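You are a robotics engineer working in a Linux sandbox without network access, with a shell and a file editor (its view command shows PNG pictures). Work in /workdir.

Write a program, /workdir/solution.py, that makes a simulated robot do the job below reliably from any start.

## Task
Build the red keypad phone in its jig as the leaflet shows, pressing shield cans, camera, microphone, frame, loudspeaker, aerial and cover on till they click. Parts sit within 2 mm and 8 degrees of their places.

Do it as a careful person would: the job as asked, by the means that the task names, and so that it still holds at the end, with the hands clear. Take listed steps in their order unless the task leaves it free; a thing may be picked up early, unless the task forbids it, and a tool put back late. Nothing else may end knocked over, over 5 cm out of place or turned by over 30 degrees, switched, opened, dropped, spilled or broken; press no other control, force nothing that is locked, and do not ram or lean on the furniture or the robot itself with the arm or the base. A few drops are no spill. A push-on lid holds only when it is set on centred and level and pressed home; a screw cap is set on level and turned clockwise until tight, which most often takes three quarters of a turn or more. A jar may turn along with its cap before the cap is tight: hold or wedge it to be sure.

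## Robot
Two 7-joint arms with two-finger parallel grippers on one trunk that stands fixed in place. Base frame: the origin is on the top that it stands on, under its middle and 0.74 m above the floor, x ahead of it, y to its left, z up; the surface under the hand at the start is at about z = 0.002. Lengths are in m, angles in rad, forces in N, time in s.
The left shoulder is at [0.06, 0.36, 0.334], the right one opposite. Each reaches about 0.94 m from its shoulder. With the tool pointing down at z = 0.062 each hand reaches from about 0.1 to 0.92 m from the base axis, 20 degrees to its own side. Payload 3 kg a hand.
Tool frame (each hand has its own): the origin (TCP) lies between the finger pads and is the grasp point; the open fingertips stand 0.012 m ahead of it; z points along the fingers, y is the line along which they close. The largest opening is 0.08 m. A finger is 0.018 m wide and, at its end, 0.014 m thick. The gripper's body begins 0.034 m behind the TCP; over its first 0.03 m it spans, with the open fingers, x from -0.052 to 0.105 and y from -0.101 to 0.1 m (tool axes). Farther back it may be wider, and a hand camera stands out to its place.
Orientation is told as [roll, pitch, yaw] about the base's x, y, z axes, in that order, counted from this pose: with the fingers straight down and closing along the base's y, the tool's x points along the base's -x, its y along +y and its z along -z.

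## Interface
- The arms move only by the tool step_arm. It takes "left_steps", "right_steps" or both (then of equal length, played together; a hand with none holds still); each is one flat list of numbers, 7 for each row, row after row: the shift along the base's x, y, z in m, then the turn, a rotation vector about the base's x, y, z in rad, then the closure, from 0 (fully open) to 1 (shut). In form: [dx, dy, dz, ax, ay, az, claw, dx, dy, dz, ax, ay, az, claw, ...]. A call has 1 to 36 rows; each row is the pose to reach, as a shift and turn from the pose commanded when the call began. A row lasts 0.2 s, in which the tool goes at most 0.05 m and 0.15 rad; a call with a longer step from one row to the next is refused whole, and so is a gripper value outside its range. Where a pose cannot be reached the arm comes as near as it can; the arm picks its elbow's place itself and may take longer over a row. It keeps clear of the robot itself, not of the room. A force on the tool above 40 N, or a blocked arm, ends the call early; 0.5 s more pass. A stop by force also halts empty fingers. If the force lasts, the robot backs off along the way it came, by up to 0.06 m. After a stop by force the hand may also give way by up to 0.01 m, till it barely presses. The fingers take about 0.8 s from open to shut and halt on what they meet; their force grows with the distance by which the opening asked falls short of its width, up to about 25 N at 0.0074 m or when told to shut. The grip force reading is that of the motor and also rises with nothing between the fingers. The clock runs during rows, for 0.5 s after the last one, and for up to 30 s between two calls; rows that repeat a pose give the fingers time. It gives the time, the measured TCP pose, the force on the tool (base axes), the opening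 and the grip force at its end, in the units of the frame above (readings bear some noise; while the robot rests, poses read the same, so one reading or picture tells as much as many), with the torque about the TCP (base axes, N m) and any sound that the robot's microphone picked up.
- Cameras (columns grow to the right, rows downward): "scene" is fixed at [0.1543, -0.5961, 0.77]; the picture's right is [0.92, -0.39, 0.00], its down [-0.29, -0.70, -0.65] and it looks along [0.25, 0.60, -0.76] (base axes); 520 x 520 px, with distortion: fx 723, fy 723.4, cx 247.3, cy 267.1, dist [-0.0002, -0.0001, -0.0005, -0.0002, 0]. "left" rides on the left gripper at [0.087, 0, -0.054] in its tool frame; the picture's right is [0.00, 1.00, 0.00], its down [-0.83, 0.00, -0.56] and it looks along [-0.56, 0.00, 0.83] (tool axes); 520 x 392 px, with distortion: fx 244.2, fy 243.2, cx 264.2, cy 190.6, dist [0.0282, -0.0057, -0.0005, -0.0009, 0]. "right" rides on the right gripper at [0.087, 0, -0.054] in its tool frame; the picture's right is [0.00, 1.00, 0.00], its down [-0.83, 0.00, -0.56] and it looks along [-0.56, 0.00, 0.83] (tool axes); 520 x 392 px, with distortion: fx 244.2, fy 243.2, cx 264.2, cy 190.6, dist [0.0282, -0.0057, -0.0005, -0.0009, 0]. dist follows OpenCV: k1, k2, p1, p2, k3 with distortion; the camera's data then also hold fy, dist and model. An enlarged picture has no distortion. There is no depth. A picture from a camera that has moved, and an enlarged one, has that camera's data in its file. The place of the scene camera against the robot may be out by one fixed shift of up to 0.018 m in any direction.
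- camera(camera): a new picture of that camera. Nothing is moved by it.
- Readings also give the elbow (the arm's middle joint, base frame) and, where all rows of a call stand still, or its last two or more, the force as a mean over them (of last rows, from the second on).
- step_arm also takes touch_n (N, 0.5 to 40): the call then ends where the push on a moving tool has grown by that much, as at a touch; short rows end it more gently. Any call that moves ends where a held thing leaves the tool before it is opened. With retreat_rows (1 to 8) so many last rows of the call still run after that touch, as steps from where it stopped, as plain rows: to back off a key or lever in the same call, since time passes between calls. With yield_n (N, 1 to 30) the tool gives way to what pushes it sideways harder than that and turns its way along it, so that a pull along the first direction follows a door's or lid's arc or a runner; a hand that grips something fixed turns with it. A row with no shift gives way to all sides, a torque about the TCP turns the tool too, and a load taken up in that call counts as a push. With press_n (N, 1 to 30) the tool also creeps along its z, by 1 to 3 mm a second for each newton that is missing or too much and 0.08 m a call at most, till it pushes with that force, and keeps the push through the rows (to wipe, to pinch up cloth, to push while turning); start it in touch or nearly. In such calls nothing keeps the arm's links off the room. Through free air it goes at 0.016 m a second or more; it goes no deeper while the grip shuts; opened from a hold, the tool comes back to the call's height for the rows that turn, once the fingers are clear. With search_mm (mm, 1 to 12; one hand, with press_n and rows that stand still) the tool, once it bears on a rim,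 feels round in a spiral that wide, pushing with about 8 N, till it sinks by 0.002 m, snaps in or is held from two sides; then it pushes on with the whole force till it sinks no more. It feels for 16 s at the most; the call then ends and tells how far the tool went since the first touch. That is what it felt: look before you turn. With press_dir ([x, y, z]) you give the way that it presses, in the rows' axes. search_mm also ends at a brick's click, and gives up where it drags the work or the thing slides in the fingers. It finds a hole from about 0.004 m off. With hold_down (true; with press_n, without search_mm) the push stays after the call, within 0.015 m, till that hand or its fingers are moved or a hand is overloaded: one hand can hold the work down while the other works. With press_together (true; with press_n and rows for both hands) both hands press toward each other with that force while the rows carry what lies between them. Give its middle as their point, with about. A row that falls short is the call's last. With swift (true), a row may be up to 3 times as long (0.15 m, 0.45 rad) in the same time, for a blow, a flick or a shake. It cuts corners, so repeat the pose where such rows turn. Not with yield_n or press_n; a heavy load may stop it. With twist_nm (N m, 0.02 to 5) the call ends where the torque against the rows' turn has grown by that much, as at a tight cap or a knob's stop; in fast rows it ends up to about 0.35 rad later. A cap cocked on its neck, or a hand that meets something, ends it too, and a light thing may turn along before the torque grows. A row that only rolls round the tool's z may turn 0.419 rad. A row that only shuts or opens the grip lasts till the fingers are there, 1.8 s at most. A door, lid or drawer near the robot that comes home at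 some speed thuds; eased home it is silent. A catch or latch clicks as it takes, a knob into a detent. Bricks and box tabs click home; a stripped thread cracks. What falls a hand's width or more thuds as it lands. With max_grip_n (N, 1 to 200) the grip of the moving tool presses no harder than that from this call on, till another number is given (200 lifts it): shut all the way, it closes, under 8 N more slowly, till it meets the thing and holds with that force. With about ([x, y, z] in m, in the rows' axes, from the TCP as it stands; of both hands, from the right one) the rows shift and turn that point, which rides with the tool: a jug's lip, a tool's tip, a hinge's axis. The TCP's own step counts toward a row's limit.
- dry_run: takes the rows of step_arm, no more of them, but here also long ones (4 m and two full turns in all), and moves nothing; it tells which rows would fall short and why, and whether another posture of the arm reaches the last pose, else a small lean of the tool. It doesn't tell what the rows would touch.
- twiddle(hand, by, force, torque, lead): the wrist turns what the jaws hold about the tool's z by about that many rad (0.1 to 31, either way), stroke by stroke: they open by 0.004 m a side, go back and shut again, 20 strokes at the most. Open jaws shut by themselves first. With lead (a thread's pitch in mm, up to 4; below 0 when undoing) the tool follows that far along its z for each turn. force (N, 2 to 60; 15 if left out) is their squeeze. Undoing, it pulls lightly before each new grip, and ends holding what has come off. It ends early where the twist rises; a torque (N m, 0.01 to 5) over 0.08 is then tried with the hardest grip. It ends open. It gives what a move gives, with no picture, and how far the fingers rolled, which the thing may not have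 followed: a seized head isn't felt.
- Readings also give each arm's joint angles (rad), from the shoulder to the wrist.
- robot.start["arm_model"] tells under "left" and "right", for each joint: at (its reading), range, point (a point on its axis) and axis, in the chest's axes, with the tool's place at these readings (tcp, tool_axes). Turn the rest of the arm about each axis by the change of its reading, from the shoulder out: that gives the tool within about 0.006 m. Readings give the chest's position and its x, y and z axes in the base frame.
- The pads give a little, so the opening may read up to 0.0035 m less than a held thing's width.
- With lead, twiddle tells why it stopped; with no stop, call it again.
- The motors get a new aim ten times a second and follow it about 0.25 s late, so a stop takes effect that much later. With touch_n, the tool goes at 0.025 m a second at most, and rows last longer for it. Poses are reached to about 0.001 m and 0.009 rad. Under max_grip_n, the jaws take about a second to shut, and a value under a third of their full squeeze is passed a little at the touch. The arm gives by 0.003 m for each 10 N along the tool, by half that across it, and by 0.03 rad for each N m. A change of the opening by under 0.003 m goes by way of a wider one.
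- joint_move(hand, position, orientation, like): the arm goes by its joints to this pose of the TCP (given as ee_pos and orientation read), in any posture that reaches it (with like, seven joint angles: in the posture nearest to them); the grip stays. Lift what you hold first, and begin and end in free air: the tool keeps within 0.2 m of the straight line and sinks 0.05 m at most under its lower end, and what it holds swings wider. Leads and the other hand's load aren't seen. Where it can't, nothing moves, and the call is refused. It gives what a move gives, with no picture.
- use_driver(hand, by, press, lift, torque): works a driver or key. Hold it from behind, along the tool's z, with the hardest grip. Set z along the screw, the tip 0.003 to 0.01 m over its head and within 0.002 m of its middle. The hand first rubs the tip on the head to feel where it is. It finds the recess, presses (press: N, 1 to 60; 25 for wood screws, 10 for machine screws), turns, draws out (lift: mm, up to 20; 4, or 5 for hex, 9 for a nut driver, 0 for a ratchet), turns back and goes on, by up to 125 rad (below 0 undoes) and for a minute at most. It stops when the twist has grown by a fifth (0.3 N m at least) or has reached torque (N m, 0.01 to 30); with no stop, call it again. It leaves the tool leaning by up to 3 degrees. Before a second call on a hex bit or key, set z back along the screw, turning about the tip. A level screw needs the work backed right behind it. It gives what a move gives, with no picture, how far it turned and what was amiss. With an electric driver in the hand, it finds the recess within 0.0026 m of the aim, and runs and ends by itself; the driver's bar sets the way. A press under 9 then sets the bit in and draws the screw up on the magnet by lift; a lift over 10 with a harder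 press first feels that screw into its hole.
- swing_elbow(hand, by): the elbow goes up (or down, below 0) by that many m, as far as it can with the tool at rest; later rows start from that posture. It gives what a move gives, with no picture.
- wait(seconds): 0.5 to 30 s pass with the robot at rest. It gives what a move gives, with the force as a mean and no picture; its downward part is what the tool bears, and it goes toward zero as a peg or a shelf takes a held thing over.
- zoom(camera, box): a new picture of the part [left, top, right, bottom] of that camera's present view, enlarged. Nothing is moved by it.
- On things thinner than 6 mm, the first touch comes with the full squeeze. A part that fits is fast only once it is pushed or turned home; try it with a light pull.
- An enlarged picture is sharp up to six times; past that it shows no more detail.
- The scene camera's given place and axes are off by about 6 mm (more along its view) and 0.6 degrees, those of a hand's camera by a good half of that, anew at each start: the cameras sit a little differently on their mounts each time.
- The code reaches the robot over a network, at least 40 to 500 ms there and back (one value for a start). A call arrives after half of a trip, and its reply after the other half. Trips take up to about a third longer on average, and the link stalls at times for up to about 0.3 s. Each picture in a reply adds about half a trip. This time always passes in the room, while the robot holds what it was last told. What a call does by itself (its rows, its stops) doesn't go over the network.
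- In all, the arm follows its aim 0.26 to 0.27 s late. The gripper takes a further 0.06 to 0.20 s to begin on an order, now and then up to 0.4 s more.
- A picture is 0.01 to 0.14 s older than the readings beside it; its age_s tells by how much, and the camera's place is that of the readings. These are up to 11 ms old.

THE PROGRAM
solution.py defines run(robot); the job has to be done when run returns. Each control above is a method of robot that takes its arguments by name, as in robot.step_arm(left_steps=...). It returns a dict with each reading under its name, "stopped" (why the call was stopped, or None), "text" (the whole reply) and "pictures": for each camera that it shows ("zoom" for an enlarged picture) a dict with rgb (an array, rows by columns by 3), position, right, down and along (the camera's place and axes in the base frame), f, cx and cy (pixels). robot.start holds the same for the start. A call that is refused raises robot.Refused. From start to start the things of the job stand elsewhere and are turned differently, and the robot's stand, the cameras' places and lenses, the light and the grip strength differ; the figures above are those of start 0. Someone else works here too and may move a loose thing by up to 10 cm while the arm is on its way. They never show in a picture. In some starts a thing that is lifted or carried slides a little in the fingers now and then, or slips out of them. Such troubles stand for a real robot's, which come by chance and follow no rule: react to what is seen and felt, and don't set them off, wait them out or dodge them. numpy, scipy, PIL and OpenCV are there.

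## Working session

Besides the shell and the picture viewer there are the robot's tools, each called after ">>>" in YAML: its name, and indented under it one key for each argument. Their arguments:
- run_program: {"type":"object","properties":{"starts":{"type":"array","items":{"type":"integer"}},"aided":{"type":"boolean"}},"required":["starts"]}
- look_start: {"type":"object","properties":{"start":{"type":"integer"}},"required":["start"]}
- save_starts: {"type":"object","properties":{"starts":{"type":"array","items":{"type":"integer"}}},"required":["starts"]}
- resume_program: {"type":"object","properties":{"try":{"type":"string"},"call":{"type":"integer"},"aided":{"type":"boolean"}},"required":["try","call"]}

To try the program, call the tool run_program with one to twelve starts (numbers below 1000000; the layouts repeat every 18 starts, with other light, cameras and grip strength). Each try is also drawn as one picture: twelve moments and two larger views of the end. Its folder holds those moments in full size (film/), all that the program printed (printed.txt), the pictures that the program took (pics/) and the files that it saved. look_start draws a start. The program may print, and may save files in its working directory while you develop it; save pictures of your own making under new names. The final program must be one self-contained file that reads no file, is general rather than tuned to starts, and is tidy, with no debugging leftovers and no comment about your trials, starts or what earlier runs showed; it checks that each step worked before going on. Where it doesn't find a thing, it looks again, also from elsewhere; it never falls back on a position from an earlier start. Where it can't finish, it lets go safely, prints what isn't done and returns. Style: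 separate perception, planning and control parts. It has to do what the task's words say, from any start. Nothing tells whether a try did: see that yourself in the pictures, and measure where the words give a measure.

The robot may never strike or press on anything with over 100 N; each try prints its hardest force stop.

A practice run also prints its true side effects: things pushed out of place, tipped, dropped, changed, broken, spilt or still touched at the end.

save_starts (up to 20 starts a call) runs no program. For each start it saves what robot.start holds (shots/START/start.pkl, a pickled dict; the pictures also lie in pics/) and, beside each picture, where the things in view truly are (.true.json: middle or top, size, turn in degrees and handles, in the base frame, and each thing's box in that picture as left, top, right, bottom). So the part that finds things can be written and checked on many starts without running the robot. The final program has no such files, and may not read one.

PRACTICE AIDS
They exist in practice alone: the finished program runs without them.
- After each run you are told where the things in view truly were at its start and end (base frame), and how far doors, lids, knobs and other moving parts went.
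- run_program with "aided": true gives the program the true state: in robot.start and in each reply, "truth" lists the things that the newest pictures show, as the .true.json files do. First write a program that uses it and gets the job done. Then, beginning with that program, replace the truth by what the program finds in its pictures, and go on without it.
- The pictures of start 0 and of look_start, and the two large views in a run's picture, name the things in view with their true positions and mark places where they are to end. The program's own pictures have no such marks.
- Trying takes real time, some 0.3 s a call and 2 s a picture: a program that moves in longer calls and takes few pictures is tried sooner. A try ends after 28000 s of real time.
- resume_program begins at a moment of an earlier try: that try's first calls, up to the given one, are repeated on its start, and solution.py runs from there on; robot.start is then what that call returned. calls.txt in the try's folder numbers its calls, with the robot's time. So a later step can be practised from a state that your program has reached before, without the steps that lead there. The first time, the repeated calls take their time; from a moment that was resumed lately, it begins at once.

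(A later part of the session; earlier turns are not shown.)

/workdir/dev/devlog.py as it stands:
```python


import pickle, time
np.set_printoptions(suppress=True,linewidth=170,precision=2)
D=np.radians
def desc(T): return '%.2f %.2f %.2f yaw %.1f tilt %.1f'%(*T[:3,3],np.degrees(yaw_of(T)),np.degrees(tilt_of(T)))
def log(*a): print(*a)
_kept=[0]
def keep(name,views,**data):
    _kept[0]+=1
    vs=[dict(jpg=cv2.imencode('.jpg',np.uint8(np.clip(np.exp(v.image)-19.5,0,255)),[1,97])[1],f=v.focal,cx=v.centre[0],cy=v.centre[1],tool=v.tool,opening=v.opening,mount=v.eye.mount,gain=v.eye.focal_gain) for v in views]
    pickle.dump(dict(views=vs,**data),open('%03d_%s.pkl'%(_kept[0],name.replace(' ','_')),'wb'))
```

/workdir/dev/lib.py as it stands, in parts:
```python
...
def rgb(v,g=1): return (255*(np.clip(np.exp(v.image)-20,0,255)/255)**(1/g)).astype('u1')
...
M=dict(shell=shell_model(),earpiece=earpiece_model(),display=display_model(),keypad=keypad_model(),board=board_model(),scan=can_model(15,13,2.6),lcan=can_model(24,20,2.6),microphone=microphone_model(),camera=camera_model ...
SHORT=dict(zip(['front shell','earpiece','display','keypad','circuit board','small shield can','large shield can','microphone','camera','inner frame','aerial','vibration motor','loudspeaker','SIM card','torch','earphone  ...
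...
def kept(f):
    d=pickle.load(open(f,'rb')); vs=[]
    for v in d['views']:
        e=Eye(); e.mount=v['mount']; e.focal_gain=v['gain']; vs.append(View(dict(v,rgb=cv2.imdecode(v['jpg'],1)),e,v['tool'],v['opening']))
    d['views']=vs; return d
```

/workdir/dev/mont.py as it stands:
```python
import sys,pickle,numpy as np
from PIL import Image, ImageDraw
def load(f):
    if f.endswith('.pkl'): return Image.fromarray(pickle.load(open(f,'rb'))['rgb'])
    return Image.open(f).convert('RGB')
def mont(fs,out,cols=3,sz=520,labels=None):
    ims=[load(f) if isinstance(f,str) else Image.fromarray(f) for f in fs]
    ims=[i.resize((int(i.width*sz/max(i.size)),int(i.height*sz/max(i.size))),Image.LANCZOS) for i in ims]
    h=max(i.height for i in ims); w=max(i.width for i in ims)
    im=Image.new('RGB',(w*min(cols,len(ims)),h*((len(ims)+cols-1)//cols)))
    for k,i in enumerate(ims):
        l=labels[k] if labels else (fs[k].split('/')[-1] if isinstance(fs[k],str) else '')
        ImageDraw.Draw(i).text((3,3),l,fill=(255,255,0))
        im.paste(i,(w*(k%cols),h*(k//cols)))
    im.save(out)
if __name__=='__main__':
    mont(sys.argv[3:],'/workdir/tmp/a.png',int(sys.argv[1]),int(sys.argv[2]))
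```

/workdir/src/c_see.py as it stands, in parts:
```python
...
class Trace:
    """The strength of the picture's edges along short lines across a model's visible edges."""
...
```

>>> resume_program:
  try: "032_start0"
  call: 333
  aided: true

```text
start 0: the program ran to its end; ended at 922 s after 613 calls; force stops 0; side effects: none; picture: runs/039_start0/film.png
truly, at the start (base frame, m): front shell middle [0.536, 0.316, 0.006], turned -115.0 degrees; keypad middle [0.234, 0.167, 0.015], turned -111.0 degrees; display middle [0.267, 0.24, 0.015], turned -118.0 degrees; earpiece middle [0.33, -0.062, 0.015], turned -91.0 degrees; circuit board middle [0.3, 0.315, 0.015], turned -112.0 degrees; vibration motor middle [0.282, -0.153, 0.015], turned -91.0 degrees; earphone jack middle [0.281, -0.197, 0.016], turned -91.0 degrees; torch module middle [0.236, -0.058, 0.016], turned -91.0 degrees; sim card middle [0.233, -0.184, 0.013], turned -91.0 degrees; phone battery middle [0.421, -0.309, 0.006], turned 176.0 degrees; large shield can middle [0.353, -0.278, 0.003], turned -134.0 degrees; small shield can middle [0.328, -0.156, 0.012], turned -91.0 degrees; phone camera middle [0.327, -0.198, 0.016], turned -91.0 degrees; microphone middle [0.284, -0.057, 0.014], turned -91.0 degrees; inner frame middle [0.44, 0.156, 0.005], turned -2.0 degrees; round loudspeaker middle [0.283, -0.103, 0.016], turned -91.0 degrees
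truly, at the end (base frame, m): front shell middle [0.315, 0.02, 0.016], turned -90.0 degrees; inner frame middle [0.315, 0.02, 0.022], turned -90.0 degrees; back cover middle [0.315, 0.02, 0.025], turned -90.0 degrees; microscope head middle [0.315, -0.735, 0.054], turned -6.0 degrees; gooseneck light middle [0.275, -0.454, 0.048], turned -90.0 degrees; microscope base middle [0.345, -0.595, 0.019], turned -90.0 degrees; pillar middle [0.395, -0.445, 0.086], turned -90.0 degrees; gooseneck light middle [0.335, -0.454, 0.048], turned -90.0 degrees
0.14  0.66] sup 0.74 w 5.70
   held [-0.    0.02 -0.01] [-0.45 -0.63 -0.24] sup 0.75 w 5.70
   release at [ 0.   -0.    0.75] F 0.5
   host front shell 0.18 0.81 -0.23 yaw 0.2 tilt 0.0 sup 0.80 vis 0.10 z 11.77
   host inner frame 0.08 -0.28 -0.52 yaw 0.0 tilt 0.0 sup 0.73 vis 0.49 z 17.58
   RESULT earphone jack [-0.91  0.03 -0.12] [0.86 0.09 0.19] misfit 0.91 -0.02 sup 0.85 like 0.97
== battery clock 837.5
 -- try battery call 864 real 537
  plan battery 419.85 -308.07 2.00 yaw 176.0 tilt 0.0 direct ('left', 0, 'cost 2.0 open 45 turn 0', '0.00 0.00 15.60 yaw 90.0 tilt 0.0')
   steep ['0.63', '0.08', '0.04'] -1.35 0.77 0.00 yaw -0.0 tilt 0.0
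   found 421.23 -309.00 1.89 yaw 175.9 tilt 0.3 sup 0.86 like 0.95
  plan battery 421.29 -308.91 2.00 yaw 175.8 tilt 0.0 direct ('left', 0, 'cost 2.1 open 45 turn 0', '0.00 0.00 15.60 yaw 90.0 tilt 0.0')
   before grip [0.19 0.24 0.  ] sup 0.85 F 0.4
   held [-0.13  0.81 -0.36] [0.75 0.18 0.34] sup 0.87 w 39.30
   held [ 0.09 -1.01  0.75] [-0.57  0.06 -0.08] sup 0.87 w 39.30
   release at [-0.    0.    0.56] F 0.0
   host front shell -0.56 0.01 -0.53 yaw -0.2 tilt 0.0 sup 0.86 vis 0.16 z 11.47
   host inner frame -0.35 -0.71 -0.07 yaw -0.1 tilt 0.0 sup 0.59 vis 0.64 z 18.03
   RESULT battery [0.18 0.74 0.13] [ 0.65  0.13 -0.1 ] misfit 0.76 0.48 sup 0.84 like 0.96
== back cover clock 865.6
 -- try back cover call 897 real 559
  plan back cover 446.65 -95.40 2.00 yaw -38.7 tilt 0.0 direct ('left', 0, 'cost 0.3 open 59 turn 0', '0.00 0.00 16.30 yaw 90.0 tilt 0.0')
   steep ['0.51'] 0.53 -0.65 0.00 yaw -0.1 tilt 0.0
   found 446.74 -96.20 2.04 yaw -38.8 tilt 0.3 sup 0.90 like 0.99
  plan back cover 446.83 -96.08 2.00 yaw -38.7 tilt 0.0 direct ('left', 0, 'cost 0.3 open 59 turn 0', '0.00 0.00 16.30 yaw -90.0 tilt 0.0')
   before grip [-0.39  0.16 -0.  ] sup 0.90 F 0.4
   held [-0.22 -0.28 -0.16] [-0.18  0.69 -0.34] sup 0.79 w 53.60
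   held [ 0.32 -0.55 -0.45] [-0.22 -0.25  0.02] sup 0.81 w 53.60
   release at [-0. -0.  0.] F 1.8
   RESULT back cover [-0.14  0.59  0.19] [0.03 1.96 0.16] misfit 0.68 1.15 sup 0.88 like 0.98
    press z 32.90 F -0.1 []
    press z 32.10 F 1.2 []
      heard snap at call 939 step_arm
    press z 31.10 F 1.3 ['snap']
   host front shell -0.49 -0.12 0.20 yaw -0.1 tilt 0.0 sup 0.54 vis 0.18 z 12.20
   RESULT back cover [ 0.77  0.51 -0.76] [ 0.13 -0.1   0.3 ] misfit 1.09 -0.58 sup 0.88 like 0.97
The phone is built.
sounds ['snap', 'snap', 'snap', 'snap', 'snap', 'snap', 'snap', 'snap'] clock 921.6
```

```bash
cd /workdir; grep -E "^==|RESULT|held|heard|stopped|refused|host (inner|circ)|^the|^there|aside|slide" runs/039_start0/printed.txt | cut -c1-150 | head -90
```

```text
== large shield can clock 341.5
  plan large shield can 353.40 -277.48 1.55 yaw -133.7 tilt 5.9 aside ('left', 1, 'cost 10.5 open 26 turn 0', '-5.22 -0.85 12.55 yaw 0.2 tilt 5.9')
   held [-0.06 -0.39  0.96] [-4.48 -0.54  0.49] sup 0.87 w 19.40
   held [ 0.01  0.01 -0.06] [-0.54  0.18 -0.34] sup 0.90 w 19.40
   held [0.02 0.08 0.34] [-0.42 -0.39  0.22] sup 0.89 w 19.70
   held [-0.   -0.   -0.01] [ 0.05  0.08 -0.07] sup 0.93 w 19.70
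   RESULT large shield can [ 0.26 -0.84  0.83] [ 0.1  -0.61  0.24] misfit 0.91 0.97 sup 0.87 like 1.00
      heard snap at call 409 step_arm
   host circuit board -0.01 -1.04 -0.08 yaw 0.1 tilt 0.0 sup 0.72 vis 0.66 z 16.87
   RESULT large shield can [ 0.08  0.16 -0.21] [-0.01 -0.53  0.06] misfit 0.18 -0.10 sup 0.93 like 1.00
== microphone clock 422.8
   held [-0.11  0.01  0.63] [-3.03 -0.8   2.72] sup 0.72 w 6.20
   held [-0.09  0.    0.01] [0.12 0.04 1.06] sup 0.70 w 6.20
   RESULT microphone [ 0.11  0.68 -0.78] [ 3.45 -1.   -3.6 ] misfit 0.77 -0.52 sup 0.68 like 0.80
      heard snap at call 457 step_arm
   host circuit board -0.14 -0.38 0.26 yaw 0.1 tilt 0.0 sup 0.70 vis 0.68 z 17.26
   RESULT microphone [-0.09  0.37  0.49] [ 3.14  0.2  -2.23] misfit 0.41 0.69 sup 0.83 like 0.89
== camera clock 471.6
   held [-0.14 -0.02  1.27] [-0.52  0.86  4.  ] sup 0.62 w 7.70
   held [ 0.03 -0.02 -0.07] [-0.78  0.59 -0.73] sup 0.63 w 7.70
   RESULT camera [-0.04 -1.24  0.57] [-4.13  0.78 -2.32] misfit 1.23 0.92 sup 0.67 like 0.99
the camera has not gone into its place
  plan camera 362.90 19.71 18.67 yaw -92.0 tilt 4.2 aside ('left', 0, 'cost 6.3 open 13 turn 0', '0.00 0.00 14.87 yaw 90.0 tilt 0.0')
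   held [-0.06 -0.02 -0.21] [ 2.53 -1.38  1.37] sup 0.66 w 7.60
   held [ 0.14 -0.01  0.  ] [-1.27 -2.16 -0.36] sup 0.71 w 7.60
   RESULT camera [-0.29 -1.24  0.54] [-4.81  1.73  1.32] misfit 1.18 1.02 sup 0.69 like 0.99
      heard snap at call 533 step_arm
   host circuit board -0.07 0.12 0.09 yaw 0.1 tilt 0.0 sup 0.74 vis 0.61 z 17.09
   RESULT camera [0.03 0.29 0.03] [-2.22  0.27 -0.  ] misfit 0.36 0.21 sup 0.67 like 0.99
== inner frame clock 549.4
   held [ 0.05 -0.67 -0.68] [-0.15 -0.   -0.03] sup 0.72 w 49.20
   held [-0.02 -0.07 -0.06] [-0.   -0.05 -0.02] sup 0.70 w 49.20
   RESULT inner frame [-0.02  0.61  1.12] [0.2  0.07 0.24] misfit 0.73 1.36 sup 0.70 like 0.99
      heard snap at call 580 step_arm
   host circuit board -0.20 0.49 0.51 yaw -0.1 tilt 0.0 sup 0.47 vis 0.73 z 17.51
   RESULT inner frame [-0.21  0.52 -0.36] [ 0.38 -0.14  0.32] misfit 0.73 0.10 sup 0.71 like 0.99
== aerial clock 593.1
   held [0.01 0.15 0.05] [-0.04  0.53 -0.12] sup 0.81 w 7.90
   held [-0.    0.02 -0.01] [ 0.25 -0.04  0.  ] sup 0.78 w 7.90
   RESULT aerial [0.28 0.09 1.72] [-1.07  0.61 -0.15] misfit 0.35 2.00 sup 0.75 like 1.00
      heard snap at call 627 step_arm
   host inner frame -0.07 0.04 -0.31 yaw 0.2 tilt 0.0 sup 0.75 vis 0.47 z 17.79
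   RESULT aerial [0.03 0.32 0.59] [-0.01  0.   -0.34] misfit 0.38 0.59 sup 0.75 like 1.00
== vibration motor clock 643.1
   held [0.02 0.44 1.8 ] [-8.04  0.12  0.01] sup 0.81 w 9.30
   held [ 0.02 -0.11 -0.02] [-1.14 -0.02 -0.01] sup 0.82 w 9.30
   host inner frame 0.27 0.11 -0.35 yaw -0.1 tilt 0.0 sup 0.75 vis 0.74 z 17.75
   RESULT vibration motor [-0.56  0.28  0.33] [-0.1  -0.33 -0.  ] misfit 0.63 0.36 sup 0.93 like 0.99
== loudspeaker clock 671.6
   held [0.04 0.27 0.35] [1.7  0.14 0.  ] sup 0.75 w 23.00
   held [ 0.03 -0.06 -0.03] [-0.3   0.48 -0.02] sup 0.78 w 23.00
   RESULT loudspeaker [0.3  0.33 0.91] [-0.73 -0.32 -0.  ] misfit 0.46 1.08 sup 0.84 like 0.98
      heard snap at call 726 step_arm
   host inner frame -0.06 -0.14 -0.60 yaw 0.2 tilt 0.0 sup 0.72 vis 0.71 z 17.50
   RESULT loudspeaker [ 0.43  0.13 -0.44] [-0.61 -0.01  0.  ] misfit 0.45 -0.31 sup 0.77 like 0.97
== SIM card clock 723.8
   held [ 0.02 -0.1   0.05] [-1.11  0.62 -1.26] sup 0.72 w 24.50
   held [0.   0.   0.46] [-0.46 -3.04 -0.27] sup 0.72 w 24.50
   host inner frame 0.00 -0.05 -0.08 yaw -0.2 tilt 0.0 sup 0.74 vis 0.73 z 18.02
   RESULT SIM card [ 0.2   0.43 -0.13] [-0.14 -0.5   0.54] misfit 0.54 -0.03 sup 0.79 like 0.99
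== torch clock 756.8
   held [ 0.07 -0.02  0.29] [ 0.94 -0.28  0.16] sup 0.75 w 9.50
   held [ 0.04 -0.03 -0.06] [ 0.14 -0.18  0.08] sup 0.73 w 9.50
   host inner frame 0.12 0.46 -0.33 yaw -0.1 tilt 0.0 sup 0.70 vis 0.64 z 17.77
   RESULT torch [-0.79  0.09  0.18] [1.11 1.24 0.1 ] misfit 0.74 0.37 sup 0.71 like 0.90
== earphone jack clock 799.3
   held [-0.05  0.01  0.05] [-1.33 -0.14  0.66] sup 0.74 w 5.70
   held [-0.    0.02 -0.01] [-0.45 -0.63 -0.24] sup 0.75 w 5.70
   host inner frame 0.08 -0.28 -0.52 yaw 0.0 tilt 0.0 sup 0.73 vis 0.49 z 17.58
   RESULT earphone jack [-0.91  0.03 -0.12] [0.86 0.09 0.19] misfit 0.91 -0.02 sup 0.85 like 0.97
== battery clock 837.5
   held [-0.13  0.81 -0.36] [0.75 0.18 0.34] sup 0.87 w 39.30
   held [ 0.09 -1.01  0.75] [-0.57  0.06 -0.08] sup 0.87 w 39.30
   host inner frame -0.35 -0.71 -0.07 yaw -0.1 tilt 0.0 sup 0.59 vis 0.64 z 18.03
   RESULT battery [0.18 0.74 0.13] [ 0.65  0.13 -0.1 ] misfit 0.76 0.48 sup 0.84 like 0.96
== back cover clock 865.6
   held [-0.22 -0.28 -0.16] [-0.18  0.69 -0.34] sup 0.79 w 53.60
   held [ 0.32 -0.55 -0.45] [-0.22 -0.25  0.02] sup 0.81 w 53.60
   RESULT back cover [-0.14  0.59  0.19] [0.03 1.96 0.16] misfit 0.68 1.15 sup 0.88 like 0.98
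      heard snap at call 939 step_arm
   RESULT back cover [ 0.77  0.51 -0.76] [ 0.13 -0.1   0.3 ] misfit 1.09 -0.58 sup 0.88 like 0.97
```

View /workdir/runs/039_start0/film.png

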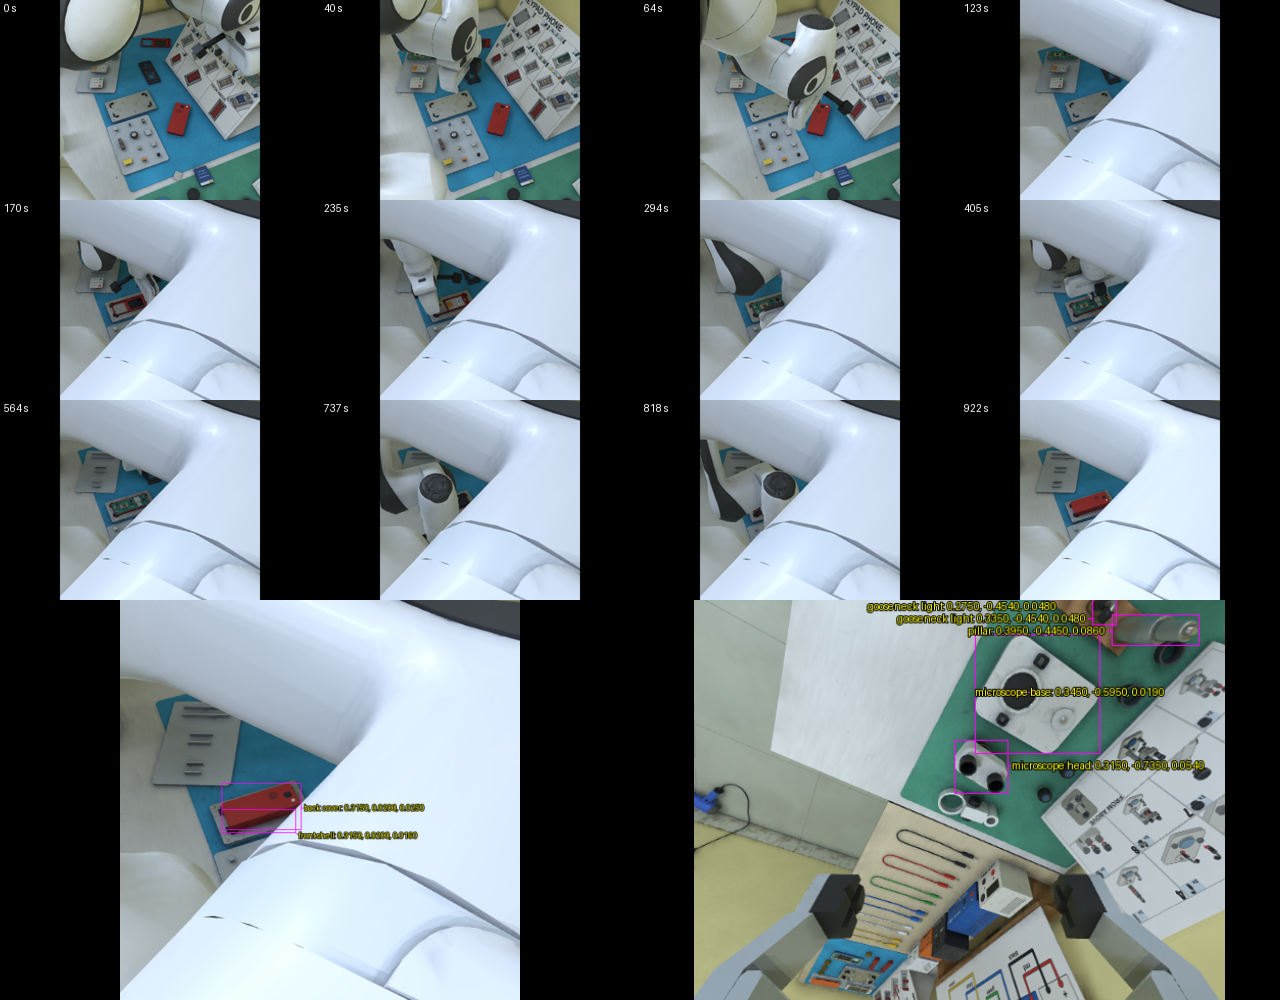

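```bash
cd /workdir && ls runs/039_start0/*.pkl | xargs -n1 basename | tr '\n' ' '; cat > tmp/t2.py <<'E'
exec(open('/workdir/dev/lib.py').read())
def dots(v,items,g=1.5,r=12):
    im=rgb(v,g).copy()
    for (m,T),c in zip(items,((0,255,0),(255,0,255),(255,255,0))):
        t=Trace(m,T,v,.6)
        for u in t.pixels: cv2.circle(im,(int(u[0]*16),int(u[1]*16)),r,c,-1,cv2.LINE_AA,4)
    return im
ims=[]
for pat,n,host in (('set_camera','camera','circuit board'),('set_torch','torch','inner frame'),('set_earphone','jack','inner frame')):
    d=kept(sorted(glob.glob(f'runs/039_start0/*{pat}*'))[0]); H=dict(d['cover'])[host]
    ims+=[dots(v,[(M[n],d['result']),(M[SHORT[host]],H)]) for v in d['views'][:2]]
Image.fromarray(np.vstack([np.hstack(ims[0::2]),np.hstack(ims[1::2])])).save('tmp/a.png')
E
python tmp/t2.py
```

```text
001_found_large_shield_can.pkl 002_held_large_shield_can.pkl 003_held_large_shield_can.pkl 004_found_large_shield_can.pkl 005_held_large_shield_can.pkl 006_held_large_shield_can.pkl 007_set_large_shield_can.pkl 008_set_large_shield_can.pkl 009_found_microphone.pkl 010_held_microphone.pkl 011_held_microphone.pkl 012_set_microphone.pkl 013_set_microphone.pkl 014_found_camera.pkl 015_held_camera.pkl 016_held_camera.pkl 017_set_camera.pkl 018_found_camera.pkl 019_held_camera.pkl 020_held_camera.pkl 021_set_camera.pkl 022_set_camera.pkl 023_found_inner_frame.pkl 024_held_inner_frame.pkl 025_held_inner_frame.pkl 026_set_inner_frame.pkl 027_set_inner_frame.pkl 028_found_aerial.pkl 029_held_aerial.pkl 030_held_aerial.pkl 031_set_aerial.pkl 032_set_aerial.pkl 033_found_vibration_motor.pkl 034_held_vibration_motor.pkl 035_held_vibration_motor.pkl 036_set_vibration_motor.pkl 037_found_loudspeaker.pkl 038_held_loudspeaker.pkl 039_held_loudspeaker.pkl 040_set_loudspeaker.pkl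 041_set_loudspeaker.pkl 042_found_SIM_card.pkl 043_held_SIM_card.pkl 044_held_SIM_card.pkl 045_set_SIM_card.pkl 046_found_torch.pkl 047_held_torch.pkl 048_held_torch.pkl 049_set_torch.pkl 050_found_earphone_jack.pkl 051_held_earphone_jack.pkl 052_held_earphone_jack.pkl 053_set_earphone_jack.pkl 054_found_battery.pkl 055_held_battery.pkl 056_held_battery.pkl 057_set_battery.pkl 058_found_back_cover.pkl 059_held_back_cover.pkl 060_held_back_cover.pkl 061_set_back_cover.pkl 062_set_back_cover.pkl 
```

View /workdir/tmp/a.png

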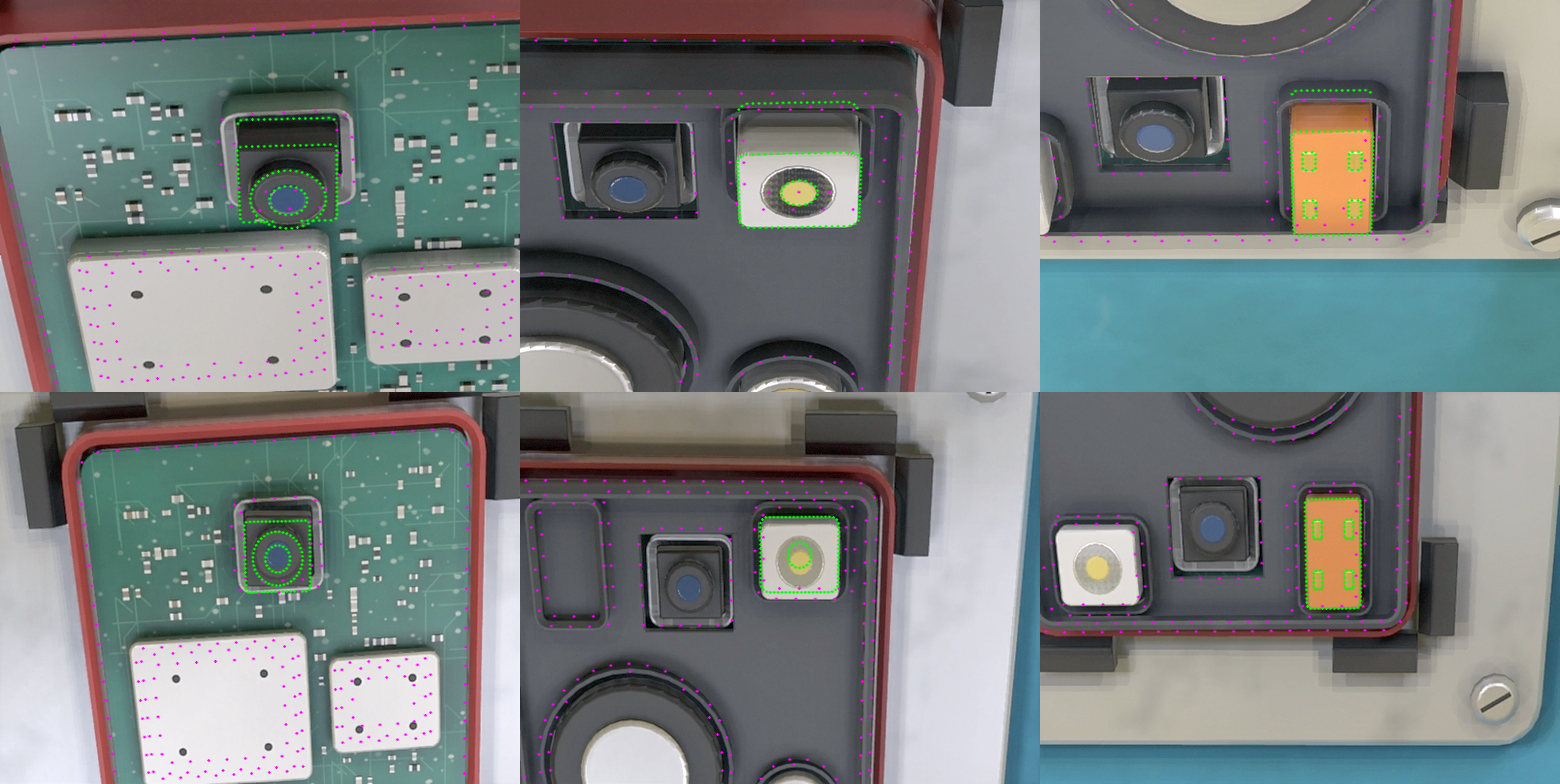

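```bash
cd /workdir; ls; wc -l src/*.py dev/*.py; cat dev/build.sh
```

```text
__pycache__
dev
pics
runs
shots
solution.py
src
start0
surveys
tmp
    96 src/a_base.py
   266 src/b_models.py
    94 src/b_parts.py
   276 src/c_see.py
   172 src/d_find.py
   171 src/d_survey.py
    95 src/e_kin.py
   196 src/f_plan.py
   278 src/f_task.py
   235 src/g_hand.py
   365 src/h_job.py
    43 dev/cal0.py
    18 dev/cal1.py
    45 dev/cal2.py
    12 dev/devlog.py
    53 dev/devrun.py
     6 dev/ed.py
    15 dev/f1.py
    15 dev/k0.py
    19 dev/k1.py
    49 dev/lib.py
    15 dev/m0.py
    24 dev/m1.py
    30 dev/meas.py
    17 dev/mont.py
     6 dev/o1.py
    10 dev/o2.py
     6 dev/off.py
    16 dev/ortho0.py
    68 dev/p1.py
    12 dev/r_can.py
    38 dev/r_survey.py
    28 dev/reach.py
     8 dev/show.py
     7 dev/t2.py
    28 dev/tomo.py
    34 dev/xarm.py
    47 dev/xarm2.py
    47 dev/xlib.py
  2960 total
#!/bin/bash
# dev/build.sh [extra.py] : src + dev helpers + extras -> solution.py.  R=runs/NNN_startK/state_CALL.pk dev/build.sh resumes from that checkpoint
cd /workdir; cat src/[a-z]_*.py dev/devlog.py dev/devrun.py "$@" > solution.py
if [ -n "$R" ]; then echo "RESUME = '/workdir/$R'" >> solution.py; fi
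python -m py_compile solution.py; python -m pyflakes solution.py 2>/dev/null | grep -v redefinition | head
```

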